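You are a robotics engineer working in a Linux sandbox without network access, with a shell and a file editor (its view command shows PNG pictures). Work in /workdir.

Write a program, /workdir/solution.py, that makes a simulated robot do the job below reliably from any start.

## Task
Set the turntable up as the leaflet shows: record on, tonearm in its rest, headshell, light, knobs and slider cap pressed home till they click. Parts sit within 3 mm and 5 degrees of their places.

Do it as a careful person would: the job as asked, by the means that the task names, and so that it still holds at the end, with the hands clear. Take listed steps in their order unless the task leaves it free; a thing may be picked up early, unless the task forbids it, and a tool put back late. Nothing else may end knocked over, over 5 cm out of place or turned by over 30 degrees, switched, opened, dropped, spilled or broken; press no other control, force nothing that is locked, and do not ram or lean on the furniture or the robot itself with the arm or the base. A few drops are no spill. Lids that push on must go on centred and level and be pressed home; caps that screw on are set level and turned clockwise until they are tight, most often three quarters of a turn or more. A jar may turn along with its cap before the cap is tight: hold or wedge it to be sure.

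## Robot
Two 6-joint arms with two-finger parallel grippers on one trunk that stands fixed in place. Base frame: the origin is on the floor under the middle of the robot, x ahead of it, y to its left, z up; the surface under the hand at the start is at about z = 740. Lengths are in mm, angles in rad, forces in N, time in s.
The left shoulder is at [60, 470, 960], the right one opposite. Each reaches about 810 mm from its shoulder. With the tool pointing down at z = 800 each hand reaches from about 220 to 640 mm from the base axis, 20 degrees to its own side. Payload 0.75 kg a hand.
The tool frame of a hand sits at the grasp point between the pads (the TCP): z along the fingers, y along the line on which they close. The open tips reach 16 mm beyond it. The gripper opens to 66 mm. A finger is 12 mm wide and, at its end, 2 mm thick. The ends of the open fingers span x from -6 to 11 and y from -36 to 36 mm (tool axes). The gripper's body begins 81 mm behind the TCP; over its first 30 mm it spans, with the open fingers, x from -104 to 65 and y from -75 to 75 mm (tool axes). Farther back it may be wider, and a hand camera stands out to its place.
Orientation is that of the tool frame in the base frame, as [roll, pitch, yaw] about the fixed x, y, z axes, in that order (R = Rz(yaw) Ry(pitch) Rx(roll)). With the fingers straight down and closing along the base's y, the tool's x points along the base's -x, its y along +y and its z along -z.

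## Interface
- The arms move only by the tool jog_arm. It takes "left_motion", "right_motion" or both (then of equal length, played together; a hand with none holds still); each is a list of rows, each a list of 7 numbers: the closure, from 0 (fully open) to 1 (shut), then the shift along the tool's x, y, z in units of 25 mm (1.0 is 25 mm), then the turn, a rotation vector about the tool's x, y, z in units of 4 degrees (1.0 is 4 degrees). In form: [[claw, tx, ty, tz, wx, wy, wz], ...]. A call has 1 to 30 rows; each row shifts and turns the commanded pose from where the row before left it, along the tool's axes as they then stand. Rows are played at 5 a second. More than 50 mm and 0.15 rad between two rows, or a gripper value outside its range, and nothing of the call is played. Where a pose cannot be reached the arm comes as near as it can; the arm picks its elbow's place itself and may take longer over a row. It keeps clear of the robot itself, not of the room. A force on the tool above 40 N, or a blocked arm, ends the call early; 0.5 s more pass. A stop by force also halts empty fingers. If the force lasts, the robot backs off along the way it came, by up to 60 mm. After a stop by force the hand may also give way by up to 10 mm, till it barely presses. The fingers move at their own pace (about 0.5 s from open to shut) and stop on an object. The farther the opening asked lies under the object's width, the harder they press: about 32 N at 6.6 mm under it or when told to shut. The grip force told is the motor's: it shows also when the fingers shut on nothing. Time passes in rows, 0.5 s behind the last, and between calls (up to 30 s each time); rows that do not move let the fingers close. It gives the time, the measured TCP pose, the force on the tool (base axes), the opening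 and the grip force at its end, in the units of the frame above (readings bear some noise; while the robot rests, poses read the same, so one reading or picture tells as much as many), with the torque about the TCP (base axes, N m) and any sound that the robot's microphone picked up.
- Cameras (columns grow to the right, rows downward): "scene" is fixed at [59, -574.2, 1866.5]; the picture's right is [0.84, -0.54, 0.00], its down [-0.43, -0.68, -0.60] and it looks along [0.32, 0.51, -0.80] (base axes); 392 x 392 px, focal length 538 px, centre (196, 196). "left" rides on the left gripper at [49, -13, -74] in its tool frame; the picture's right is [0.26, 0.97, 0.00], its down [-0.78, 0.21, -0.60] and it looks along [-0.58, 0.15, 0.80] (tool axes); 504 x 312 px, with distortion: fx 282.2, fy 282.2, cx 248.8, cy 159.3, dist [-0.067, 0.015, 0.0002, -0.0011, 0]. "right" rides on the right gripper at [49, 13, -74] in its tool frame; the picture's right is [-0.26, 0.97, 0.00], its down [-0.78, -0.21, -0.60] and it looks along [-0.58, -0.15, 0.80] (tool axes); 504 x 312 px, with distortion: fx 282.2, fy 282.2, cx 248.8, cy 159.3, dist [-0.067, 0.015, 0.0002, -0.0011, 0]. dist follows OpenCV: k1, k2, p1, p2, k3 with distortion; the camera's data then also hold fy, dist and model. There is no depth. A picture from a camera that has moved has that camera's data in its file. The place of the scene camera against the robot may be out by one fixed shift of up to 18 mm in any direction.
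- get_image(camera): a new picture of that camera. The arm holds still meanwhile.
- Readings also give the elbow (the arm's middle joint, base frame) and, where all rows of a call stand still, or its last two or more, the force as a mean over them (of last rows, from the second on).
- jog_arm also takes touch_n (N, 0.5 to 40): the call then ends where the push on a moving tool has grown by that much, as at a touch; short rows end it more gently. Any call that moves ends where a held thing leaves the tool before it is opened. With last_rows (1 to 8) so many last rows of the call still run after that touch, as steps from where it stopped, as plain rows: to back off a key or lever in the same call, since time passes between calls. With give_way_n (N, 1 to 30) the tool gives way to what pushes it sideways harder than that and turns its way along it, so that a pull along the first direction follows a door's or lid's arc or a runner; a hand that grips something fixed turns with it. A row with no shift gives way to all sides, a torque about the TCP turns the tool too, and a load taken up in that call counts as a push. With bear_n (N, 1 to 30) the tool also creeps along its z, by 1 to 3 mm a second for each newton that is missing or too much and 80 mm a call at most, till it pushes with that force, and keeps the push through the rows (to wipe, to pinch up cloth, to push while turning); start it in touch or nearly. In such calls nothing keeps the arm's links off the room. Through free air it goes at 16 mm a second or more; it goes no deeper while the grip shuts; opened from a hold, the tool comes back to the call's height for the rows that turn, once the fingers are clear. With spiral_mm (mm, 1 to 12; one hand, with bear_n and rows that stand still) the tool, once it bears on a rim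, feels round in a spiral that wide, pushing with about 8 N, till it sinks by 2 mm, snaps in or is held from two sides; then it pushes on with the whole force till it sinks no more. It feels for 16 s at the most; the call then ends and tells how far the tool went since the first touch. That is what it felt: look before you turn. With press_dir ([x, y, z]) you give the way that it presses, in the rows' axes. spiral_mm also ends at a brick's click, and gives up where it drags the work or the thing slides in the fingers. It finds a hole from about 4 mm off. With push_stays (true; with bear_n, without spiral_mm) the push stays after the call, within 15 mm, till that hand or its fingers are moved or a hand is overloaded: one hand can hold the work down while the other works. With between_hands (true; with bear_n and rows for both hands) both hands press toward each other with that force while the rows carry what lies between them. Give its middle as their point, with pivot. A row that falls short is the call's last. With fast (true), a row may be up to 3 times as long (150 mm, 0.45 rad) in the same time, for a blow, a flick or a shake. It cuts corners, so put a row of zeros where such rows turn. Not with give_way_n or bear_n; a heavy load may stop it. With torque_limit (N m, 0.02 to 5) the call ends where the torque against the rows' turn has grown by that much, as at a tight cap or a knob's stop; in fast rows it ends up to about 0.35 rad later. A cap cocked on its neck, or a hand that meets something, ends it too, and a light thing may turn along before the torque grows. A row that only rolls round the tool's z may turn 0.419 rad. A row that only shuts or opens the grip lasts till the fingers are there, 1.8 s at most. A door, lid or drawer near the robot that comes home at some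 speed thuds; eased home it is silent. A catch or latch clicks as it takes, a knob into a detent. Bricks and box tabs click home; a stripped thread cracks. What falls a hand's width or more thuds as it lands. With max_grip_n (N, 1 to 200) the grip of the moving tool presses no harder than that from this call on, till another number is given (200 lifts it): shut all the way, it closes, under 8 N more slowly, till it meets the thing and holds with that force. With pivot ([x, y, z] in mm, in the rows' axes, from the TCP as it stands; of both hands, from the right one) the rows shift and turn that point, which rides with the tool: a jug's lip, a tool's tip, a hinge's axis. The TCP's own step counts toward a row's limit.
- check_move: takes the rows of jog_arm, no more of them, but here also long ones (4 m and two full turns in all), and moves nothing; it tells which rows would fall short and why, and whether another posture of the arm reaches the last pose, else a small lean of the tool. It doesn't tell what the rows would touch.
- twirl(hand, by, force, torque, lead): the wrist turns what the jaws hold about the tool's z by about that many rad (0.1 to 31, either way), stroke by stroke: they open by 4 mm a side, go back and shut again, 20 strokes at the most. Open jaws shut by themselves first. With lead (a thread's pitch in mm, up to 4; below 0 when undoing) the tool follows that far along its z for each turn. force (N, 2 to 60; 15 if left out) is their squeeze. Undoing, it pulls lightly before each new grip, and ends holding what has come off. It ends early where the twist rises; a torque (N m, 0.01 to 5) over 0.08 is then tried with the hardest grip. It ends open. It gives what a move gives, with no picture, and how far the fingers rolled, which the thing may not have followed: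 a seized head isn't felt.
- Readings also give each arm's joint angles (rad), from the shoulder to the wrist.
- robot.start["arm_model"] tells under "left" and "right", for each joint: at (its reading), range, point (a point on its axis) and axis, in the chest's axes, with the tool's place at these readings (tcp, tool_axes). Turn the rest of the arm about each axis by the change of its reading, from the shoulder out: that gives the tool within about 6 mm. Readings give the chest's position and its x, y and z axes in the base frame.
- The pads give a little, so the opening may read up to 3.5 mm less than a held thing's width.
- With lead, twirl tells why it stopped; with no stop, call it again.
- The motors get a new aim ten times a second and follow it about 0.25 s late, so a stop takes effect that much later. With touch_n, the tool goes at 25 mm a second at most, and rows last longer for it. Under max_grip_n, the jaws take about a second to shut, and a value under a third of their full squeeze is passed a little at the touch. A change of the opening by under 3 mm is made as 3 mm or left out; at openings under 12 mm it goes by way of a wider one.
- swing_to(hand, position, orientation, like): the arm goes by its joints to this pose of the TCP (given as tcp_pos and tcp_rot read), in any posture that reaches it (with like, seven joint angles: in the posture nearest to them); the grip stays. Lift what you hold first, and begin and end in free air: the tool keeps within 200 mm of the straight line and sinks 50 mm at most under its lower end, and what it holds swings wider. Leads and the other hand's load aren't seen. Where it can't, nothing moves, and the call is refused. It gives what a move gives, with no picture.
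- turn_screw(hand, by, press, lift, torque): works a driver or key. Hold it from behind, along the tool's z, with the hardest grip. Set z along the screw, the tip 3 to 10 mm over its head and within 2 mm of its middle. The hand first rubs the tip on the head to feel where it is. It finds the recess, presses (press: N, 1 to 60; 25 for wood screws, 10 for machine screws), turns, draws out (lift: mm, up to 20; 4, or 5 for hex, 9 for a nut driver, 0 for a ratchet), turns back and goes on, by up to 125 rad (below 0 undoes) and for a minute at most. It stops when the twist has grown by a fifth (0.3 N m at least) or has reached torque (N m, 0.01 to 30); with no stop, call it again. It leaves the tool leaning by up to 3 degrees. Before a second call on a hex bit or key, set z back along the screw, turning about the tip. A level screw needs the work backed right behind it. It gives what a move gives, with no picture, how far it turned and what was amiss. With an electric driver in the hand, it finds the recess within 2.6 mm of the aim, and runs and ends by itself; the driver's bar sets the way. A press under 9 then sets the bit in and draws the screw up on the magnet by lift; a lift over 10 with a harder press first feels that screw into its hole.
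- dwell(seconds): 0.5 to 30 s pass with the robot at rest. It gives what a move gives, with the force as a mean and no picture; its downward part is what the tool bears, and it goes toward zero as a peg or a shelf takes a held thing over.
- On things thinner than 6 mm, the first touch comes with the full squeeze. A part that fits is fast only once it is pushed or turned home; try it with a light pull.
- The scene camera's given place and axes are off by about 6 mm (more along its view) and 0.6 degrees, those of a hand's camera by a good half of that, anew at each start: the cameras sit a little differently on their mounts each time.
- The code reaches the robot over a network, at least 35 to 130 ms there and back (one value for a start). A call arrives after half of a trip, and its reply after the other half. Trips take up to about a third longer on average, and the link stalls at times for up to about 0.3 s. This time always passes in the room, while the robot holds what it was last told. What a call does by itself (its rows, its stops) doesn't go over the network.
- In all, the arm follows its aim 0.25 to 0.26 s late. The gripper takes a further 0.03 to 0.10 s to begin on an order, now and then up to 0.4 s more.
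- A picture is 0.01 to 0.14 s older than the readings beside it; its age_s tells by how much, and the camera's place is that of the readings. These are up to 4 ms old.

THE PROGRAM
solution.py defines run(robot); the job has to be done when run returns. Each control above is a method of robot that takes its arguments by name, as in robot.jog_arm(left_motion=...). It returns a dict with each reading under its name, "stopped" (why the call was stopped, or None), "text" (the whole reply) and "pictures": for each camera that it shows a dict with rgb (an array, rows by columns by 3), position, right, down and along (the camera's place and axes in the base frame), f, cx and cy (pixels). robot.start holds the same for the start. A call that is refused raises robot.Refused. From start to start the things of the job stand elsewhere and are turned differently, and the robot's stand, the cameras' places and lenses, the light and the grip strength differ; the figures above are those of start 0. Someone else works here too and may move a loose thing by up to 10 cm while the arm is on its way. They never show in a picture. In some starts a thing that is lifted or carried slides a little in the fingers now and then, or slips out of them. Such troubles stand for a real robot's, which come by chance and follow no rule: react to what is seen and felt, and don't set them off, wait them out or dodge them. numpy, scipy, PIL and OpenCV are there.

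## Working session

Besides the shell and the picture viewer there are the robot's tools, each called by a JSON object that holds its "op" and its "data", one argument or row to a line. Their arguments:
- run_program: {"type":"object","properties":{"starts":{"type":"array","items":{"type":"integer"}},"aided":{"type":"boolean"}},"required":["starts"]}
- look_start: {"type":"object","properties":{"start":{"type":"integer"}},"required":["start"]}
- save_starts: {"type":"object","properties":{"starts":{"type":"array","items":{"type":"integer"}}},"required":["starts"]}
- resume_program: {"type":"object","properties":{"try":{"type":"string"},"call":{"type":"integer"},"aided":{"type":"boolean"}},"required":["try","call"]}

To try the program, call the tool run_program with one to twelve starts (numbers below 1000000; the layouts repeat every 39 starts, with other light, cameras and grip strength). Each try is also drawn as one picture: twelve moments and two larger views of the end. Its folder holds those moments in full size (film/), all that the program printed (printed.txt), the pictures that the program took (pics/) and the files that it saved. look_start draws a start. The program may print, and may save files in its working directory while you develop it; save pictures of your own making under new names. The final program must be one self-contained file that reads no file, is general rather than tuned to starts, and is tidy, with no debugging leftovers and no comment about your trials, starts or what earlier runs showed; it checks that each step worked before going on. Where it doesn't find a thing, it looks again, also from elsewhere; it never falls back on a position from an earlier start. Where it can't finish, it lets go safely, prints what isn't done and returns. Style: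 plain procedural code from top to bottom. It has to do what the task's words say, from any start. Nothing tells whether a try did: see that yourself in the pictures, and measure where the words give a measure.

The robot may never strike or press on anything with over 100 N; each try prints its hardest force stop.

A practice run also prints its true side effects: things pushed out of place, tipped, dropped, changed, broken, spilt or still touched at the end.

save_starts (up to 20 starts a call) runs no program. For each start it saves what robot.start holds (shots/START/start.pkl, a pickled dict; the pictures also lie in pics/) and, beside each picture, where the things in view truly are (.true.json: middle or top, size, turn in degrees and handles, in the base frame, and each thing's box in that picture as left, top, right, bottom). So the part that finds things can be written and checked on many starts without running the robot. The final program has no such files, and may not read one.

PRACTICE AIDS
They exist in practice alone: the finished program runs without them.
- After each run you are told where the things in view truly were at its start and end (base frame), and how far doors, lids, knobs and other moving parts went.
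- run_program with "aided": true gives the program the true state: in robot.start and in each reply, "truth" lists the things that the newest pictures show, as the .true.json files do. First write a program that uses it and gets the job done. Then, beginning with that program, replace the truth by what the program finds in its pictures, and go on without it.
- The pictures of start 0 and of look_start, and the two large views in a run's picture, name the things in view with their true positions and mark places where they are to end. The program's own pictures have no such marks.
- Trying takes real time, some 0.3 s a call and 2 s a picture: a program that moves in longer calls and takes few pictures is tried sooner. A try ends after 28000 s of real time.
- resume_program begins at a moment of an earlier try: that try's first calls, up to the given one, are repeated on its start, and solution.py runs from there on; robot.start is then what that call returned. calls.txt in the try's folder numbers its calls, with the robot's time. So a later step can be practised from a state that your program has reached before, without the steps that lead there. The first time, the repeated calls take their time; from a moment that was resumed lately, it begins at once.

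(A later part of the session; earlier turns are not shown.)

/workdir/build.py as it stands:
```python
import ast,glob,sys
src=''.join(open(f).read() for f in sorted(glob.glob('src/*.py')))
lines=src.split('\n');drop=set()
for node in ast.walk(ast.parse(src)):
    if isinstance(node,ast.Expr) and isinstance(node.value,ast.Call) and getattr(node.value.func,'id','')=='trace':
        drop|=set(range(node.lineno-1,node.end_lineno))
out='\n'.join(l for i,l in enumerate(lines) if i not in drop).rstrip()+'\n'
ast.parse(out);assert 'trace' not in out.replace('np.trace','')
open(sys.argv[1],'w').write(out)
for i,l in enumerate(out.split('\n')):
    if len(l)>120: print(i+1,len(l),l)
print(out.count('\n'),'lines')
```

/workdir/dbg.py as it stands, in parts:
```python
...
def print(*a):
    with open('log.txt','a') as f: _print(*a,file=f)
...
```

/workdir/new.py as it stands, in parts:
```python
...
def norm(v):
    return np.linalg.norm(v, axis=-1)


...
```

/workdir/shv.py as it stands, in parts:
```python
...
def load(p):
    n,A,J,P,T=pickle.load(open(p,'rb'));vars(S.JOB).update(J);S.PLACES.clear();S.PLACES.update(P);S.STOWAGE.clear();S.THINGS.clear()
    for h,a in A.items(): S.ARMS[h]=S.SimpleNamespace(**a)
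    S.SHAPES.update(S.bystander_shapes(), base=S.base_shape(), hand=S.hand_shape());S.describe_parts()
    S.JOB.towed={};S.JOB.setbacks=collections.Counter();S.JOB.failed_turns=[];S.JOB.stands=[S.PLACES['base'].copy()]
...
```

{"op": "run_program", "data": {
  "starts": [376,221,214,229,351,352,353,354,355,356,357,358],
  "aided": true
}}

```text
start 376: the program ran to its end; ended at 1436 s after 755 calls; force stops 0; side effects: none; picture: runs/069_start376/film.png
truly, at the start (base frame, mm): turntable base middle [448.0, 53.0, 780.0], turned 92.0 degrees; spindle hub middle [271.0, 281.0, 761.0], turned 173.0 degrees; platter middle [316.0, 422.0, 747.0], turned 101.0 degrees; slipmat middle [484.0, 407.0, 832.0], turned -117.0 degrees; single adapter middle [264.0, 110.0, 748.0], turned 130.0 degrees; vinyl record middle [536.0, 381.0, 835.0], turned -117.0 degrees; tonearm middle [447.0, -182.0, 753.0], turned -91.0 degrees; counterweight middle [472.0, -263.0, 770.0], turned -103.0 degrees; headshell middle [383.0, -140.0, 749.0], turned -93.0 degrees; target light middle [555.0, -183.0, 747.0], turned -104.0 degrees; red knob middle [334.0, -231.0, 749.0], turned 11.0 degrees; yellow knob middle [279.0, -1.0, 749.0], turned 61.0 degrees; blue knob middle [296.0, -101.0, 749.0], turned -167.0 degrees; slider cap middle [277.0, -294.0, 747.0], turned -61.0 degrees; parts block middle [497.0, -267.0, 750.0], turned -103.0 degrees
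truly, at the end (base frame, mm): turntable base middle [470.0, 48.0, 780.0], turned 85.0 degrees; platter middle [452.0, -15.0, 799.0], turned -176.0 degrees; single adapter middle [452.0, -15.0, 817.0], turned -74.0 degrees; vinyl record middle [452.0, -14.0, 810.0], turned -141.0 degrees; tonearm middle [450.0, 108.0, 810.0], turned 85.0 degrees; counterweight middle [398.0, 113.0, 816.0], turned -95.0 degrees; headshell middle [543.0, 99.0, 812.0], turned 85.0 degrees; target light middle [553.0, 43.0, 813.0], turned -113.0 degrees; red knob middle [409.0, 180.0, 797.0], turned -143.0 degrees; yellow knob middle [459.0, 175.0, 797.0], turned 26.0 degrees; blue knob middle [509.0, 171.0, 797.0], turned -135.0 degrees; slider cap middle [561.0, 166.0, 796.0], turned 86.0 degrees

start 221: the program ran to its end; ended at 1352 s after 760 calls; force stops 0; side effects: none; picture: runs/069_start221/film.png
truly, at the start (base frame, mm): turntable base middle [583.0, 12.0, 780.0], turned -87.0 degrees; spindle hub middle [370.0, -203.0, 761.0], turned 130.0 degrees; platter middle [437.0, 410.0, 747.0], turned -157.0 degrees; slipmat middle [608.0, 324.0, 832.0], turned -94.0 degrees; single adapter middle [360.0, -23.0, 748.0], turned -63.0 degrees; vinyl record middle [666.0, 320.0, 835.0], turned -94.0 degrees; tonearm middle [597.0, -190.0, 753.0], turned -85.0 degrees; counterweight middle [629.0, -267.0, 770.0], turned -99.0 degrees; headshell middle [408.0, -93.0, 749.0], turned -108.0 degrees; target light middle [442.0, -211.0, 747.0], turned 112.0 degrees; red knob middle [507.0, -335.0, 749.0], turned -111.0 degrees; yellow knob middle [413.0, -49.0, 749.0], turned 92.0 degrees; blue knob middle [442.0, -332.0, 749.0], turned 28.0 degrees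; slider cap middle [595.0, -355.0, 747.0], turned -92.0 degrees; parts block middle [654.0, -270.0, 750.0], turned -99.0 degrees; record rack middle [637.0, 322.0, 760.0], turned -94.0 degrees
truly, at the end (base frame, mm): turntable base middle [553.0, 16.0, 780.0], turned -95.0 degrees; spindle hub middle [571.0, 79.0, 808.0], turned -123.0 degrees; platter middle [571.0, 79.0, 799.0], turned 7.0 degrees; slipmat middle [571.0, 79.0, 808.0], turned 53.0 degrees; single adapter middle [571.0, 79.0, 817.0], turned -7.0 degrees; vinyl record middle [570.0, 79.0, 810.0], turned 27.0 degrees; tonearm middle [573.0, -44.0, 810.0], turned -94.0 degrees; counterweight middle [628.0, -48.0, 816.0], turned -94.0 degrees; headshell middle [481.0, -37.0, 812.0], turned -94.0 degrees; target light middle [469.0, 19.0, 813.0], turned -159.0 degrees; red knob middle [615.0, -116.0, 797.0], turned -35.0 degrees; yellow knob middle [565.0, -112.0, 797.0], turned 107.0 degrees; blue knob middle [515.0, -108.0, 797.0], turned -177.0 degrees; slider cap middle [463.0, -103.0, 796.0], turned -97.0 degrees

start 214: the program ran to its end; ended at 1273 s after 703 calls; force stops 0; side effects: none; picture: runs/069_start214/film.png
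truly, at the start (base frame, mm): turntable base middle [415.0, -16.0, 780.0], turned -91.0 degrees; spindle hub middle [240.0, 180.0, 761.0], turned -3.0 degrees; platter middle [272.0, 332.0, 747.0], turned 172.0 degrees; slipmat middle [451.0, 253.0, 832.0], turned -78.0 degrees; single adapter middle [251.0, -73.0, 748.0], turned 142.0 degrees; vinyl record middle [508.0, 265.0, 835.0], turned -78.0 degrees; tonearm middle [475.0, -231.0, 753.0], turned -96.0 degrees; counterweight middle [469.0, -317.0, 770.0], turned -115.0 degrees; headshell middle [249.0, -129.0, 749.0], turned -83.0 degrees; target light middle [574.0, -64.0, 747.0], turned -118.0 degrees; red knob middle [324.0, -318.0, 749.0], turned -87.0 degrees; yellow knob middle [213.0, 68.0, 749.0], turned -92.0 degrees; blue knob middle [267.0, 81.0, 749.0], turned -35.0 degrees; slider cap middle [285.0, -263.0, 747.0], turned 26.0 degrees; record rack middle [480.0, 260.0, 760.0], turned -78.0 degrees; parts block middle [492.0, -326.0, 750.0], turned -115.0 degrees
truly, at the end (base frame, mm): turntable base middle [392.0, 1.0, 780.0], turned -100.0 degrees; spindle hub middle [415.0, 62.0, 808.0], turned -139.0 degrees; platter middle [415.0, 62.0, 799.0], turned -57.0 degrees; slipmat middle [415.0, 62.0, 808.0], turned 25.0 degrees; single adapter middle [415.0, 62.0, 817.0], turned -162.0 degrees; vinyl record middle [415.0, 62.0, 810.0], turned -149.0 degrees; tonearm middle [406.0, -60.0, 810.0], turned -100.0 degrees; counterweight middle [458.0, -69.0, 816.0], turned -100.0 degrees; headshell middle [315.0, -43.0, 812.0], turned -101.0 degrees; target light middle [308.0, 12.0, 813.0], turned -94.0 degrees; red knob middle [441.0, -135.0, 797.0], turned 34.0 degrees; yellow knob middle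 [392.0, -126.0, 797.0], turned -20.0 degrees; blue knob middle [342.0, -118.0, 797.0], turned -54.0 degrees; slider cap middle [291.0, -109.0, 796.0], turned -101.0 degrees

start 229: the program ran to its end; ended at 1124 s after 647 calls; force stops 0; side effects: none; picture: runs/069_start229/film.png
truly, at the start (base frame, mm): turntable base middle [409.0, 17.0, 780.0], turned -96.0 degrees; spindle hub middle [217.0, 132.0, 761.0], turned -94.0 degrees; platter middle [287.0, 290.0, 747.0], turned -83.0 degrees; slipmat middle [503.0, 296.0, 832.0], turned -94.0 degrees; single adapter middle [203.0, -48.0, 748.0], turned -88.0 degrees; vinyl record middle [561.0, 292.0, 835.0], turned -94.0 degrees; tonearm middle [429.0, -189.0, 753.0], turned -94.0 degrees; counterweight middle [371.0, -258.0, 770.0], turned -91.0 degrees; headshell middle [271.0, -198.0, 749.0], turned -97.0 degrees; target light middle [378.0, -329.0, 747.0], turned 121.0 degrees; red knob middle [209.0, -119.0, 749.0], turned 122.0 degrees; yellow knob middle [252.0, -258.0, 749.0], turned 51.0 degrees; blue knob middle [238.0, 51.0, 749.0], turned 85.0 degrees; slider cap middle [565.0, -265.0, 747.0], turned -84.0 degrees; parts block middle [396.0, -257.0, 750.0], turned -91.0 degrees; record rack middle [533.0, 294.0, 760.0], turned -94.0 degrees
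truly, at the end (base frame, mm): turntable base middle [409.0, 16.0, 780.0], turned -96.0 degrees; spindle hub middle [427.0, 79.0, 808.0], turned 46.0 degrees; platter middle [428.0, 79.0, 799.0], turned -163.0 degrees; slipmat middle [427.0, 79.0, 808.0], turned -149.0 degrees; single adapter middle [427.0, 79.0, 817.0], turned 46.0 degrees; vinyl record middle [427.0, 80.0, 810.0], turned 19.0 degrees; tonearm middle [428.0, -44.0, 810.0], turned -96.0 degrees; headshell middle [336.0, -34.0, 812.0], turned -96.0 degrees; target light middle [325.0, 20.0, 813.0], turned -117.0 degrees; red knob middle [468.0, -116.0, 797.0], turned -5.0 degrees; yellow knob middle [419.0, -111.0, 797.0], turned -76.0 degrees; blue knob middle [369.0, -106.0, 797.0], turned 159.0 degrees; slider cap middle [317.0, -101.0, 796.0], turned -96.0 degrees

start 351: the program ran to its end; ended at 1125 s after 652 calls; force stops 0; side effects: none; picture: runs/069_start351/film.png
truly, at the start (base frame, mm): turntable base middle [445.0, 23.0, 780.0], turned -89.0 degrees; spindle hub middle [261.0, 150.0, 761.0], turned -90.0 degrees; platter middle [344.0, 335.0, 747.0], turned 169.0 degrees; slipmat middle [526.0, 295.0, 832.0], turned -89.0 degrees; single adapter middle [266.0, 21.0, 748.0], turned 7.0 degrees; vinyl record middle [584.0, 296.0, 835.0], turned -89.0 degrees; tonearm middle [532.0, -180.0, 753.0], turned -87.0 degrees; counterweight middle [431.0, -250.0, 770.0], turned -91.0 degrees; headshell middle [261.0, -153.0, 749.0], turned -76.0 degrees; target light middle [590.0, 84.0, 747.0], turned 75.0 degrees; red knob middle [348.0, -237.0, 749.0], turned 176.0 degrees; yellow knob middle [274.0, 211.0, 749.0], turned 7.0 degrees; blue knob middle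 [252.0, 73.0, 749.0], turned -176.0 degrees; slider cap middle [372.0, -176.0, 747.0], turned 38.0 degrees; parts block middle [456.0, -250.0, 750.0], turned -91.0 degrees; record rack middle [556.0, 296.0, 760.0], turned -89.0 degrees
truly, at the end (base frame, mm): turntable base middle [445.0, 24.0, 780.0], turned -89.0 degrees; spindle hub middle [456.0, 88.0, 808.0], turned 30.0 degrees; slipmat middle [456.0, 88.0, 808.0], turned -130.0 degrees; single adapter middle [455.0, 88.0, 817.0], turned 58.0 degrees; vinyl record middle [455.0, 88.0, 810.0], turned 36.0 degrees; tonearm middle [470.0, -34.0, 810.0], turned -89.0 degrees; counterweight middle [522.0, -33.0, 816.0], turned 91.0 degrees; headshell middle [377.0, -35.0, 812.0], turned -89.0 degrees; target light middle [360.0, 19.0, 813.0], turned 144.0 degrees; red knob middle [518.0, -101.0, 797.0], turned -55.0 degrees; yellow knob middle [468.0, -102.0, 797.0], turned 106.0 degrees; blue knob middle [418.0, -103.0, 797.0], turned 75.0 degrees; slider cap middle [366.0, -103.0, 796.0], turned -91.0 degrees

start 352: the program ran to its end; ended at 1208 s after 672 calls; force stops 0; side effects: none; picture: runs/069_start352/film.png
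truly, at the start (base frame, mm): turntable base middle [444.0, -72.0, 780.0], turned -85.0 degrees; spindle hub middle [224.0, -39.0, 761.0], turned 52.0 degrees; platter middle [306.0, 262.0, 747.0], turned -179.0 degrees; slipmat middle [444.0, 210.0, 832.0], turned -88.0 degrees; single adapter middle [247.0, 127.0, 748.0], turned -120.0 degrees; vinyl record middle [502.0, 212.0, 835.0], turned -88.0 degrees; tonearm middle [435.0, -280.0, 753.0], turned -90.0 degrees; counterweight middle [406.0, -387.0, 770.0], turned -123.0 degrees; headshell middle [312.0, -313.0, 749.0], turned -104.0 degrees; target light middle [489.0, -323.0, 747.0], turned 178.0 degrees; red knob middle [295.0, -398.0, 749.0], turned -48.0 degrees; yellow knob middle [318.0, 151.0, 749.0], turned 119.0 degrees; blue knob middle [237.0, -113.0, 749.0], turned -54.0 degrees; slider cap middle [270.0, -190.0, 747.0], turned -60.0 degrees; record rack middle [474.0, 211.0, 760.0], turned -88.0 degrees; parts block middle [427.0, -400.0, 750.0], turned -123.0 degrees
truly, at the end (base frame, mm): turntable base middle [444.0, -73.0, 780.0], turned -85.0 degrees; spindle hub middle [451.0, -8.0, 808.0], turned -65.0 degrees; slipmat middle [451.0, -8.0, 808.0], turned -150.0 degrees; single adapter middle [450.0, -8.0, 817.0], turned 74.0 degrees; vinyl record middle [450.0, -7.0, 810.0], turned 20.0 degrees; tonearm middle [474.0, -128.0, 810.0], turned -85.0 degrees; counterweight middle [527.0, -123.0, 816.0], turned 95.0 degrees; headshell middle [381.0, -136.0, 811.0], turned -85.0 degrees; target light middle [361.0, -84.0, 813.0], turned -89.0 degrees; red knob middle [527.0, -192.0, 797.0], turned 107.0 degrees; yellow knob middle [477.0, -196.0, 797.0], turned 22.0 degrees; blue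 knob middle [427.0, -201.0, 797.0], turned 10.0 degrees; slider cap middle [375.0, -205.0, 796.0], turned -86.0 degrees

start 353: the program ran to its end; ended at 1022 s after 588 calls; force stops 0; side effects: none; picture: runs/069_start353/film.png
truly, at the start (base frame, mm): turntable base middle [523.0, 13.0, 780.0], turned -94.0 degrees; spindle hub middle [319.0, 113.0, 761.0], turned 148.0 degrees; platter middle [366.0, 302.0, 747.0], turned -94.0 degrees; slipmat middle [523.0, 329.0, 832.0], turned -94.0 degrees; single adapter middle [332.0, 17.0, 748.0], turned -176.0 degrees; vinyl record middle [581.0, 325.0, 835.0], turned -94.0 degrees; tonearm middle [525.0, -190.0, 753.0], turned -86.0 degrees; counterweight middle [546.0, -259.0, 770.0], turned -89.0 degrees; headshell middle [350.0, -158.0, 749.0], turned -93.0 degrees; target light middle [331.0, -285.0, 747.0], turned -79.0 degrees; red knob middle [663.0, -317.0, 749.0], turned 99.0 degrees; yellow knob middle [334.0, -116.0, 749.0], turned 89.0 degrees; blue knob middle [331.0, -201.0, 749.0], turned -125.0 degrees; slider cap middle [377.0, -278.0, 747.0], turned -118.0 degrees; record rack middle [553.0, 327.0, 760.0], turned -94.0 degrees
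truly, at the end (base frame, mm): turntable base middle [522.0, 13.0, 780.0], turned -94.0 degrees; spindle hub middle [539.0, 76.0, 808.0], turned -134.0 degrees; slipmat middle [538.0, 76.0, 808.0], turned 70.0 degrees; single adapter middle [538.0, 76.0, 817.0], turned -167.0 degrees; vinyl record middle [538.0, 77.0, 810.0], turned 41.0 degrees; tonearm middle [543.0, -46.0, 810.0], turned -94.0 degrees; counterweight middle [596.0, -50.0, 816.0], turned -94.0 degrees; headshell middle [450.0, -40.0, 811.0], turned -94.0 degrees; target light middle [438.0, 15.0, 813.0], turned -169.0 degrees; red knob middle [586.0, -117.0, 797.0], turned 125.0 degrees; yellow knob middle [536.0, -114.0, 797.0], turned 136.0 degrees; blue knob middle [486.0, -111.0, 797.0], turned 72.0 degrees; slider cap middle [434.0, -107.0, 796.0], turned -95.0 degrees

start 354: the program ran to its end; ended at 1105 s after 606 calls; force stops 0; side effects: none; picture: runs/069_start354/film.png
truly, at the start (base frame, mm): turntable base middle [518.0, -42.0, 780.0], turned -93.0 degrees; spindle hub middle [352.0, 161.0, 761.0], turned -167.0 degrees; platter middle [399.0, 328.0, 747.0], turned -67.0 degrees; slipmat middle [551.0, 265.0, 832.0], turned -82.0 degrees; single adapter middle [364.0, 75.0, 748.0], turned -78.0 degrees; vinyl record middle [608.0, 273.0, 835.0], turned -82.0 degrees; tonearm middle [529.0, -257.0, 753.0], turned -89.0 degrees; counterweight middle [571.0, -341.0, 770.0], turned -78.0 degrees; headshell middle [397.0, -278.0, 749.0], turned -107.0 degrees; target light middle [339.0, -299.0, 747.0], turned -102.0 degrees; red knob middle [397.0, -410.0, 749.0], turned -30.0 degrees; yellow knob middle [371.0, -200.0, 749.0], turned 79.0 degrees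; blue knob middle [315.0, -58.0, 749.0], turned -144.0 degrees; slider cap middle [295.0, -217.0, 747.0], turned 86.0 degrees; parts block middle [595.0, -335.0, 750.0], turned -78.0 degrees; record rack middle [580.0, 269.0, 760.0], turned -82.0 degrees
truly, at the end (base frame, mm): turntable base middle [516.0, -41.0, 780.0], turned -93.0 degrees; spindle hub middle [531.0, 22.0, 808.0], turned -72.0 degrees; platter middle [531.0, 22.0, 799.0], turned 87.0 degrees; slipmat middle [531.0, 22.0, 808.0], turned -124.0 degrees; single adapter middle [531.0, 22.0, 817.0], turned -120.0 degrees; vinyl record middle [531.0, 23.0, 810.0], turned 28.0 degrees; tonearm middle [539.0, -100.0, 810.0], turned -92.0 degrees; counterweight middle [591.0, -102.0, 816.0], turned -92.0 degrees; headshell middle [446.0, -96.0, 812.0], turned -92.0 degrees; target light middle [432.0, -41.0, 813.0], turned -162.0 degrees; red knob middle [582.0, -170.0, 797.0], turned -165.0 degrees; yellow knob middle [533.0, -168.0, 797.0], turned -59.0 degrees; blue knob middle [483.0, -166.0, 797.0], turned -167.0 degrees; slider cap middle [431.0, -163.0, 796.0], turned -94.0 degrees

start 355: the program ran to its end; ended at 1012 s after 589 calls; force stops 0; side effects: none; picture: runs/069_start355/film.png
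truly, at the start (base frame, mm): turntable base middle [525.0, 35.0, 780.0], turned -89.0 degrees; spindle hub middle [340.0, 201.0, 761.0], turned 11.0 degrees; platter middle [388.0, 382.0, 747.0], turned 82.0 degrees; slipmat middle [551.0, 318.0, 832.0], turned -73.0 degrees; single adapter middle [315.0, 101.0, 748.0], turned 5.0 degrees; vinyl record middle [607.0, 335.0, 835.0], turned -73.0 degrees; tonearm middle [556.0, -177.0, 753.0], turned -78.0 degrees; counterweight middle [535.0, -271.0, 770.0], turned -90.0 degrees; target light middle [655.0, -263.0, 747.0], turned 166.0 degrees; red knob middle [432.0, -167.0, 749.0], turned 84.0 degrees; yellow knob middle [389.0, -237.0, 749.0], turned -82.0 degrees; blue knob middle [327.0, -246.0, 749.0], turned 24.0 degrees; slider cap middle [587.0, -355.0, 747.0], turned 105.0 degrees; parts block middle [560.0, -270.0, 750.0], turned -90.0 degrees; record rack middle [580.0, 327.0, 760.0], turned -73.0 degrees
truly, at the end (base frame, mm): turntable base middle [524.0, 34.0, 780.0], turned -89.0 degrees; spindle hub middle [536.0, 98.0, 808.0], turned -138.0 degrees; slipmat middle [536.0, 99.0, 808.0], turned -130.0 degrees; single adapter middle [536.0, 99.0, 817.0], turned 104.0 degrees; vinyl record middle [535.0, 99.0, 810.0], turned 30.0 degrees; tonearm middle [550.0, -23.0, 810.0], turned -90.0 degrees; counterweight middle [602.0, -23.0, 816.0], turned -90.0 degrees; headshell middle [457.0, -24.0, 812.0], turned -90.0 degrees; target light middle [440.0, 29.0, 813.0], turned -155.0 degrees; red knob middle [598.0, -91.0, 797.0], turned 25.0 degrees; yellow knob middle [548.0, -91.0, 797.0], turned 129.0 degrees; blue knob middle [498.0, -92.0, 797.0], turned -124.0 degrees; slider cap middle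 [446.0, -92.0, 796.0], turned -89.0 degrees

start 356: the program ran to its end; ended at 1291 s after 752 calls; force stops 0; side effects: none; picture: runs/069_start356/film.png
truly, at the start (base frame, mm): turntable base middle [554.0, 22.0, 780.0], turned 97.0 degrees; spindle hub middle [452.0, 243.0, 761.0], turned 178.0 degrees; platter middle [418.0, 376.0, 747.0], turned 86.0 degrees; slipmat middle [603.0, 307.0, 832.0], turned -72.0 degrees; single adapter middle [336.0, 149.0, 748.0], turned 170.0 degrees; vinyl record middle [658.0, 325.0, 835.0], turned -72.0 degrees; tonearm middle [564.0, -215.0, 753.0], turned -89.0 degrees; counterweight middle [573.0, -285.0, 770.0], turned -99.0 degrees; headshell middle [419.0, -184.0, 749.0], turned -112.0 degrees; target light middle [478.0, -321.0, 747.0], turned 118.0 degrees; red knob middle [353.0, 76.0, 749.0], turned -16.0 degrees; yellow knob middle [423.0, -297.0, 749.0], turned -48.0 degrees; blue knob middle [344.0, -126.0, 749.0], turned 75.0 degrees; slider cap middle [317.0, -6.0, 747.0], turned -111.0 degrees; parts block middle [598.0, -288.0, 750.0], turned -99.0 degrees
truly, at the end (base frame, mm): turntable base middle [553.0, 22.0, 780.0], turned 97.0 degrees; single adapter middle [548.0, -43.0, 817.0], turned 136.0 degrees; vinyl record middle [548.0, -43.0, 810.0], turned -98.0 degrees; tonearm middle [521.0, 76.0, 810.0], turned 97.0 degrees; counterweight middle [467.0, 70.0, 816.0], turned -83.0 degrees; headshell middle [613.0, 88.0, 812.0], turned 97.0 degrees; target light middle [635.0, 36.0, 813.0], turned 174.0 degrees; red knob middle [466.0, 138.0, 797.0], turned 6.0 degrees; yellow knob middle [516.0, 144.0, 797.0], turned -173.0 degrees; blue knob middle [566.0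, 150.0, 797.0], turned 88.0 degrees

start 357: the program ran to its end; ended at 1184 s after 652 calls; force stops 0; side effects: none; picture: runs/069_start357/film.png
truly, at the start (base frame, mm): turntable base middle [537.0, -35.0, 780.0], turned -86.0 degrees; spindle hub middle [307.0, 110.0, 761.0], turned -89.0 degrees; platter middle [413.0, 306.0, 747.0], turned 84.0 degrees; slipmat middle [587.0, 263.0, 832.0], turned -85.0 degrees; single adapter middle [342.0, -66.0, 748.0], turned 105.0 degrees; vinyl record middle [645.0, 268.0, 835.0], turned -85.0 degrees; tonearm middle [556.0, -240.0, 753.0], turned -87.0 degrees; counterweight middle [546.0, -309.0, 770.0], turned -94.0 degrees; headshell middle [338.0, -183.0, 749.0], turned -88.0 degrees; target light middle [319.0, -278.0, 747.0], turned 151.0 degrees; red knob middle [569.0, -395.0, 749.0], turned 109.0 degrees; yellow knob middle [410.0, -321.0, 749.0], turned -80.0 degrees; blue knob middle [383.0, -121.0, 749.0], turned -33.0 degrees; slider cap middle [440.0, -412.0, 747.0], turned -113.0 degrees; parts block middle [571.0, -310.0, 750.0], turned -94.0 degrees; record rack middle [616.0, 265.0, 760.0], turned -85.0 degrees
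truly, at the end (base frame, mm): turntable base middle [534.0, -33.0, 780.0], turned -85.0 degrees; spindle hub middle [541.0, 32.0, 808.0], turned 16.0 degrees; platter middle [540.0, 32.0, 799.0], turned -26.0 degrees; slipmat middle [540.0, 32.0, 808.0], turned 21.0 degrees; single adapter middle [540.0, 32.0, 817.0], turned 120.0 degrees; vinyl record middle [540.0, 33.0, 810.0], turned 10.0 degrees; tonearm middle [563.0, -89.0, 810.0], turned -85.0 degrees; counterweight middle [615.0, -84.0, 816.0], turned -85.0 degrees; headshell middle [470.0, -97.0, 812.0], turned -85.0 degrees; target light middle [450.0, -44.0, 813.0], turned 169.0 degrees; red knob middle [616.0, -152.0, 797.0], turned 164.0 degrees; yellow knob middle [566.0, -156.0, 797.0], turned 135.0 degrees; blue knob middle [516.0, -161.0, 797.0], turned -33.0 degrees; slider cap middle [464.0, -165.0, 796.0], turned -87.0 degrees

start 358: the program ran to its end; ended at 1177 s after 672 calls; force stops 0; side effects: none; picture: runs/069_start358/film.png
truly, at the start (base frame, mm): turntable base middle [475.0, -81.0, 780.0], turned 93.0 degrees; platter middle [355.0, 216.0, 747.0], turned -15.0 degrees; slipmat middle [512.0, 239.0, 832.0], turned -98.0 degrees; single adapter middle [304.0, -61.0, 748.0], turned -48.0 degrees; vinyl record middle [570.0, 231.0, 835.0], turned -98.0 degrees; tonearm middle [499.0, -292.0, 753.0], turned -92.0 degrees; counterweight middle [507.0, -360.0, 770.0], turned -92.0 degrees; headshell middle [281.0, -244.0, 749.0], turned -104.0 degrees; target light middle [278.0, -295.0, 747.0], turned -23.0 degrees; red knob middle [381.0, -365.0, 749.0], turned -65.0 degrees; yellow knob middle [386.0, -297.0, 749.0], turned 68.0 degrees;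 blue knob middle [263.0, -152.0, 749.0], turned -131.0 degrees; slider cap middle [314.0, -446.0, 747.0], turned -125.0 degrees; record rack middle [542.0, 235.0, 760.0], turned -98.0 degrees; parts block middle [532.0, -360.0, 750.0], turned -92.0 degrees
truly, at the end (base frame, mm): turntable base middle [474.0, -80.0, 780.0], turned 93.0 degrees; single adapter middle [466.0, -145.0, 817.0], turned 5.0 degrees; vinyl record middle [466.0, -145.0, 810.0], turned 30.0 degrees; tonearm middle [446.0, -24.0, 810.0], turned 93.0 degrees; counterweight middle [393.0, -27.0, 816.0], turned -87.0 degrees; headshell middle [539.0, -18.0, 812.0], turned 93.0 degrees; target light middle [558.0, -72.0, 813.0], turned -105.0 degrees; red knob middle [395.0, 41.0, 797.0], turned 178.0 degrees; yellow knob middle [445.0, 44.0, 797.0], turned -16.0 degrees; blue knob middle [495.0, 47.0, 797.0], turned -67.0 degrees; slider cap middle [547.0, 50.0, 796.0], turned 94.0 degrees
```

```bash
cd /workdir && python build.py final_069.py && cp -r src src_bak69 && cp final_064.py solution.py; for s in 376 221 214 229 351 352 353 354 355 356 357 358; do echo "== $s $(tail -1 runs/069_start$s/printed.txt)"; grep -E "SETBACK|MOVED|towed|stopped|refused|CRASH|lowered|is set up|Not done" runs/069_start$s/log.txt | cut -c1-140; sed -n '/^END/,$p' runs/069_start$s/log.txt | grep TRUE | awk '{printf "%s ", $0}' | sed 's/ *TRUE//g; s/tilt [0-9]* yaw -\?[0-9]*//g' | cut -c1-10; done
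```

```text
2498 lines
== 376 
 136  264 SETBACK why Missing('base')
 201  420 towed thing base wanted [40.1 -0.1 0.0] way [22.6 -4.3 0.0] turn -7.6
 233  476 lowered off [-0.5 -0.2 13.5]
 310  617 lowered off [-0.3 0.4 13.0]
 471  917 swing refused q [1.1 0.5 1.4 -0.2 0.9 -2.7] to [1.1 0.9 1.0 -0.2 0.9 -2.7] why it found no way there; nothing moved
 497  961 swing refused q [0.8 0.7 1.2 -0.4 0.9 -2.3] to [0.3 0.1 1.5 -0.2 1.2 -2.3] why it found no way there; nothing moved
The turntable is set up.
 hub [-0.3
== 221 
     MOVED 83 turntable base [ 3. 59.  0.] turn -1 tilt 0
 119  209 SETBACK why Missing('base')
     MOVED 199 vinyl record [-1.  6.  0.] turn -1 tilt 91
 231  430 lowered off [-1.0 0.2 8.8]
 293  547 towed thing rack wanted [-27.1 7.0 -0.0] way [-25.6 6.3 -0.2] turn 19.3
     MOVED 303 record rack [4. 1. 0.] turn 1 tilt 0
 308  576 swing refused q [0.3 0.3 1.6 0.3 0.3 0.3] to [0.4 0.1 1.9 0.2 -0.2 -0.4] why it found no way there; nothing moved
 326  610 lowered off [0.4 0.2 10.2]
 345  641 swing refused q [0.5 0.8 1.6 -0.3 -0.3 0.3] to [0.7 0.7 1.1 -0.9 0.2 1.1] why it found no way there; nothing moved
 374  696 SETBACK why Setback('there is no way to bring the counterweight to its place')
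 378  713 SETBACK why Setback('there is no way to bring the counterweight to its place')
 384  730 SETBACK why Setback('there is no way to bring the counterweight to its place')
 429  818 towed thing base wanted [-41.5 -59.2 0.0] way [-29.9 -55.8 0.0] turn -7.1
The turntable is set up.
 hub [-0.3
== 214 
     call 130 jog_arm stopped in row 6 (left hand): the held thing left the tool; the commanded pose is now the measured one 
 130  226 SETBACK why Setback('the hand was stopped')
 199  367 lowered off [-1.5 -0.5 10.1]
 275  505 lowered off [0.5 -0.2 10.5]
 603 1089 towed thing base wanted [-28.1 28.3 0.0] way [-23.5 16.8 0.0] turn -9.2
     MOVED 611 leaflet [3. 2. 0.] turn 1 tilt 0
The turntable is set up.
 hub [-0.0
== 229 
 194  350 lowered off [-1.0 -0.9 11.0]
 255  461 swing refused q [0.4 0.2 1.7 -0.4 0.3 0.3] to [0.5 0.1 2.0 -0.6 -0.2 -0.3] why it found no way there; nothing moved
 276  498 lowered off [1.0 0.4 11.3]
     MOVED 587 target light [5. 0. 1.] turn 89 tilt 90
The turntable is set up.
 hub [-0.5
== 351 
 198  338 lowered off [-0.2 0.3 12.5]
 273  463 lowered off [0.1 0.4 10.3]
The turntable is set up.
 hub [ 0.2
== 352 
 182  342 lowered off [-0.9 -0.0 8.4]
 235  450 swing refused q [0.6 0.2 1.8 -0.0 0.3 0.6] to [0.6 0.1 2.1 -0.1 -0.2 -0.1] why it found no way there; nothing moved
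 255  488 lowered off [1.0 -0.3 11.2]
     MOVED 307 target light [73. 81.  0.] turn 121 tilt 90
     call 308 jog_arm stopped in row 20 (right hand): the held thing left the tool; the commanded pose is now the measured one 
 308  583 SETBACK why Setback('a swing went astray')
 399  745 swing refused q [1.1 0.5 1.5 -0.1 0.8 -2.8] to [1.1 0.8 1.2 -0.1 0.8 -2.8] why it found no way there; nothing moved
 561 1025 swing refused q [0.6 0.0 2.2 0.4 0.3 1.0] to [0.4 0.2 2.2 -0.3 -0.2 0.8] why it found no way there; nothing moved
 610 1117 swing refused q [0.3 0.6 1.9 -0.5 -0.3 0.6] to [0.5 0.4 1.8 0.0 0.2 0.9] why it found no way there; nothing moved
The turntable is set up.
 hub [-0.1
== 353 
 173  324 lowered off [-1.2 -0.2 10.3]
 240  442 lowered off [-0.1 0.1 9.8]
 497  865 swing refused q [0.4 0.4 2.2 0.2 0.3 1.9] to [0.4 0.4 2.1 -0.3 -0.2 1.4] why it found no way there; nothing moved
 546  946 swing refused q [0.6 0.4 2.1 1.0 0.3 -1.0] to [0.9 0.4 1.8 1.3 -0.2 0.4] why it found no way there; nothing moved
The turntable is set up.
 hub [-0.0
== 354 
 183  347 lowered off [-1.0 -0.7 10.1]
 254  469 lowered off [1.0 -0.1 11.6]
 568 1035 swing refused q [0.7 0.2 2.0 0.8 0.3 0.3] to [0.9 0.4 1.9 1.0 -0.2 1.3] why it found no way there; nothing moved
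The turntable is set up.
 hub [ 0.3
== 355 
 173  303 lowered off [-0.2 0.9 12.4]
 247  433 lowered off [0.6 -0.3 11.5]
 550  948 swing refused q [0.7 0.7 1.4 0.1 0.3 -1.8] to [0.9 0.7 1.5 0.9 -0.2 -1.4] why it found no way there; nothing moved
The turntable is set up.
 hub [ 0.2
== 356 
 200  353 lowered off [-0.1 0.0 10.4]
 282  483 lowered off [-0.2 -0.7 12.1]
The turntable is set up.
 hub [-1.0
== 357 
     MOVED 165 vinyl record [-3.  6.  0.] turn 0 tilt 91
 171  348 swing refused q [0.4 0.2 1.5 -0.4 0.3 0.3] to [0.5 0.3 1.6 -0.7 -0.2 -0.4] why it found no way there; nothing moved
 195  392 lowered off [-1.1 -0.6 7.8]
 268  518 lowered off [-0.0 0.3 12.5]
     call 323 jog_arm stopped in row 6 (right hand): the held thing left the tool; the commanded pose is now the measured one 
 323  606 SETBACK why Setback('the hand was stopped')
 585 1053 swing refused q [0.9 0.3 2.3 -0.3 0.3 2.2] to [1.0 0.4 2.1 0.4 -0.2 2.3] why it found no way there; nothing moved
 599 1090 SETBACK why Setback("the part doesn't go in")
 603 1100 swing refused q [1.1 0.7 1.7 0.5 -0.3 1.4] to [1.2 0.6 1.6 -0.2 0.2 0.6] why it found no way there; nothing moved
The turntable is set up.
 hub [-0.1
== 358 
 176  307 swing refused q [0.8 0.5 1.3 0.4 0.3 -0.3] to [1.0 0.7 1.4 0.5 -0.2 -1.2] why it found no way there; nothing moved
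 190  331 lowered off [-0.4 -0.1 13.4]
 273  478 lowered off [-0.9 0.0 13.7]
 386  682 swing refused q [1.1 0.4 1.7 -0.3 0.8 -2.2] to [1.1 0.7 1.4 -0.3 0.8 -2.2] why it found no way there; nothing moved
The turntable is set up.
 hub [-0.4
```

```bash
cd /workdir && cat > ends.py <<'E'
import re,sys,glob,numpy as np
for d in sorted(glob.glob('runs/%03d_start*'%int(sys.argv[1]))):
    t=open(d+'/log.txt').read();t=t[t.rfind('\nEND'):]
    o=[(n,np.array(v.split(),float),int(ti),int(y)) for n,v,ti,y in re.findall(r'TRUE ([a-z ]+) \[([^\]]*)\] tilt (\d+) yaw (-?\d+)',t)]
    w=max(o,key=lambda x:np.linalg.norm(x[1]));print(d[5:],len(o),'worst',w[0],w[1],'tilts',[(n,ti) for n,v,ti,y in o if ti>2 and n!='counterweight'],'yaw',[(n,y) for n,v,ti,y in o if n in('tonearm','headshell','cap') and 2<abs(y)<178])
E
python ends.py 69; awk '$1>=290 && $1<=345 || /MOVED 30|call 30/' runs/069_start352/log.txt | cut -c1-150 | head -40; python - <<'E'
import pickle,numpy as np
np.set_printoptions(precision=1,suppress=True,linewidth=200)
L=pickle.load(open('runs/069_start352/log.pkl','rb'))[0]
for t,o in L:
    if t=='call' and 302<=o['n']<=310:
        r=o['r']; print(o['n'],o['name'],np.array(r.get('right_tcp_pos',0)),r.get('right_gripper_width'),r.get('heard'),[(t['name'],t['centre'],t['tilt']) for t in r.get('truth',[]) if t['name'] in('target light','counterweight','tonearm')])
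E
```

```text
069_start214 13 worst headshell [-1.3  -0.04 -0.83] tilts [('record', 180), ('tonearm', 90), ('headshell', 91)] yaw []
069_start221 13 worst counterweight [-0.78  2.29 -0.3 ] tilts [('tonearm', 90), ('headshell', 91)] yaw []
069_start229 13 worst record [-1.53 -0.79  0.5 ] tilts [('slipmat', 180), ('tonearm', 90), ('headshell', 91)] yaw []
069_start351 13 worst counterweight [ 0.34 -2.01 -0.3 ] tilts [('slipmat', 180), ('tonearm', 90), ('headshell', 91)] yaw []
069_start352 13 worst headshell [-0.73 -0.1  -1.83] tilts [('slipmat', 180), ('tonearm', 90), ('headshell', 92)] yaw []
069_start353 13 worst headshell [-0.11  0.02 -1.83] tilts [('tonearm', 90), ('headshell', 92)] yaw []
069_start354 13 worst tonearm [-0.28  1.56 -0.85] tilts [('slipmat', 180), ('tonearm', 90), ('headshell', 92)] yaw []
069_start355 13 worst cap [-1.38 -0.19 -0.5 ] tilts [('slipmat', 180), ('tonearm', 90), ('headshell', 91)] yaw []
069_start356 13 worst counterweight [ 0.12  1.51 -0.3 ] tilts [('slipmat', 180), ('record', 180), ('tonearm', 90), ('headshell', 91)] yaw []
069_start357 13 worst counterweight [-0.13 -1.75 -0.3 ] tilts [('tonearm', 90), ('headshell', 91)] yaw []
069_start358 13 worst red knob [-1.03  0.56 -0.4 ] tilts [('tonearm', 90), ('headshell', 91)] yaw []
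069_start376 13 worst light [-1.77  0.88  0.7 ] tilts [('slipmat', 180), ('record', 180), ('tonearm', 90), ('headshell', 91)] yaw []
 290  552 in left 0.2 miss [0.1 0.0 -0.2 -0.0 0.1 0.2]
 292  555 press n 5.0 left 0.0 miss [0.1 0.0 -0.0 -0.0 0.1 0.2] force [-0.3 0.5 8.1]
 296  561 base v59 support 1.00 count 334 surprise 0.6
 296  561 tonearm v59 support 0.92 count 182 surprise 0.3
 296  561 result off [-0.0 -0.3 0.1] tilt 0.8
 296  561 PLAN counterweight 0.7 R15/18(cam above)
 300  566 counterweight v60 support 0.97 count 73 surprise 1.6
 303  572 settled miss [-0.9 -0.1 0.6 -0.1 0.1 0.3]
 304  573 shut width 27.0 wanted 28 miss [-1.8 -1.2 -0.2 -0.0 0.2 -0.1]
 306  575 counterweight v61 support 0.91 count 105 surprise 2.9
 306  575 hold change [-0.3 1.7 0.0 0.1 1.6 -0.3]
     MOVED 307 target light [73. 81.  0.] turn 121 tilt 90
     call 308 jog_arm stopped in row 20 (right hand): the held thing left the tool; the commanded pose is now the measured one 
 308  583 SETBACK why Setback('a swing went astray')
 313  590 base v62 support 0.98 count 237 surprise 0.5
 313  590 PLAN counterweight 5.7 R39/37(cam above)
 318  601 counterweight v63 support 0.94 count 105 surprise 2.7
 323  609 settled miss [-1.6 4.3 1.0 0.6 -0.1 0.5]
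 324  610 shut width 26.7 wanted 28 miss [-1.0 0.5 -0.5 0.2 -0.0 -0.0]
 326  613 counterweight v64 support 0.94 count 80 surprise 1.7
 326  613 hold change [1.4 0.9 0.6 0.7 -0.7 -0.9]
 332  625 base v65 support 0.69 count 83 surprise 1.2
 332  625 base v65 support 0.71 count 82 surprise 0.5
 338  634 base v66 support 0.29 count 38 surprise 0.7
 339  634 counterweight v67 support 0.82 count 81 surprise 0.6
 339  634 hold change [-0.1 0.0 0.3 -0.0 1.9 0.0]
 339  634 base v67 support 0.65 count 86 surprise 0.8
 339  634 base v67 support 0.64 count 91 surprise 2.1
 339  634 counterweight v66 support 0.96 count 25 surprise 1.0
 339  634 tonearm v67 support 0.97 count 141 surprise 1.1
 339  634 host change [0.4 0.1 -0.2 0.5 -0.0 -0.3]
 344  642 close miss [1.5 0.1 0.2 -0.4 0.0 0.0]
 345  643 stuck goal 23.0 left 28.1 miss [-0.1 1.9 -3.4 -0.1 0.8 0.0]
302 jog_arm [ 410.9 -390.7  777.9] 44.0 None [('tonearm', [474.0, -128.0, 810.0], 90), ('counterweight', [406.0, -387.0, 770.0], 90), ('target light', [489.0, -323.0, 747.0], 90)]
303 jog_arm [ 412.7 -390.4  778.1] 44.0 None [('tonearm', [474.0, -128.0, 810.0], 90), ('counterweight', [406.0, -387.0, 770.0], 90), ('target light', [489.0, -323.0, 747.0], 90)]
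304 jog_arm [ 413.5 -389.1  779. ] 27.0 None [('tonearm', [474.0, -128.0, 810.0], 90), ('counterweight', [407.0, -386.0, 771.0], 90), ('target light', [489.0, -323.0, 747.0], 90)]
305 jog_arm [ 414.4 -389.5  801.3] 27.0 None [('tonearm', [474.0, -128.0, 810.0], 90), ('counterweight', [408.0, -386.0, 793.0], 90), ('target light', [489.0, -323.0, 747.0], 90)]
306 get_image 0 None None [('tonearm', [474.0, -128.0, 810.0], 90), ('counterweight', [408.0, -386.0, 793.0], 90), ('target light', [489.0, -323.0, 747.0], 90)]
307 jog_arm [ 409.1 -390.5  833.6] 27.0 None [('tonearm', [474.0, -128.0, 810.0], 90), ('counterweight', [403.0, -387.0, 824.0], 93), ('target light', [489.0, -323.0, 747.0], 90)]
308 jog_arm [ 481.1 -318.1  841.7] 0.0 None [('tonearm', [474.0, -128.0, 810.0], 90), ('counterweight', [397.0, -256.0, 754.0], 90), ('target light', [562.0, -242.0, 747.0], 90)]
309 jog_arm [ 479.9 -318.1  841.6] 12.1 None [('tonearm', [474.0, -128.0, 810.0], 90), ('counterweight', [394.0, -253.0, 754.0], 90), ('target light', [562.0, -242.0, 747.0], 90)]
310 swing_to [ 488.5 -348.4  990.4] 12.1 None [('tonearm', [474.0, -128.0, 810.0], 90), ('counterweight', [394.0, -253.0, 754.0], 90), ('target light', [562.0, -242.0, 747.0], 90)]
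```

```bash
cd /workdir && cp final_069.py solution.py && python -c "import solution" && grep -nE "trace|pickle|open\(|__import__" solution.py; awk 'length>125' solution.py | wc -l; python -m pyflakes solution.py 2>/dev/null | head
```

```text
0
```

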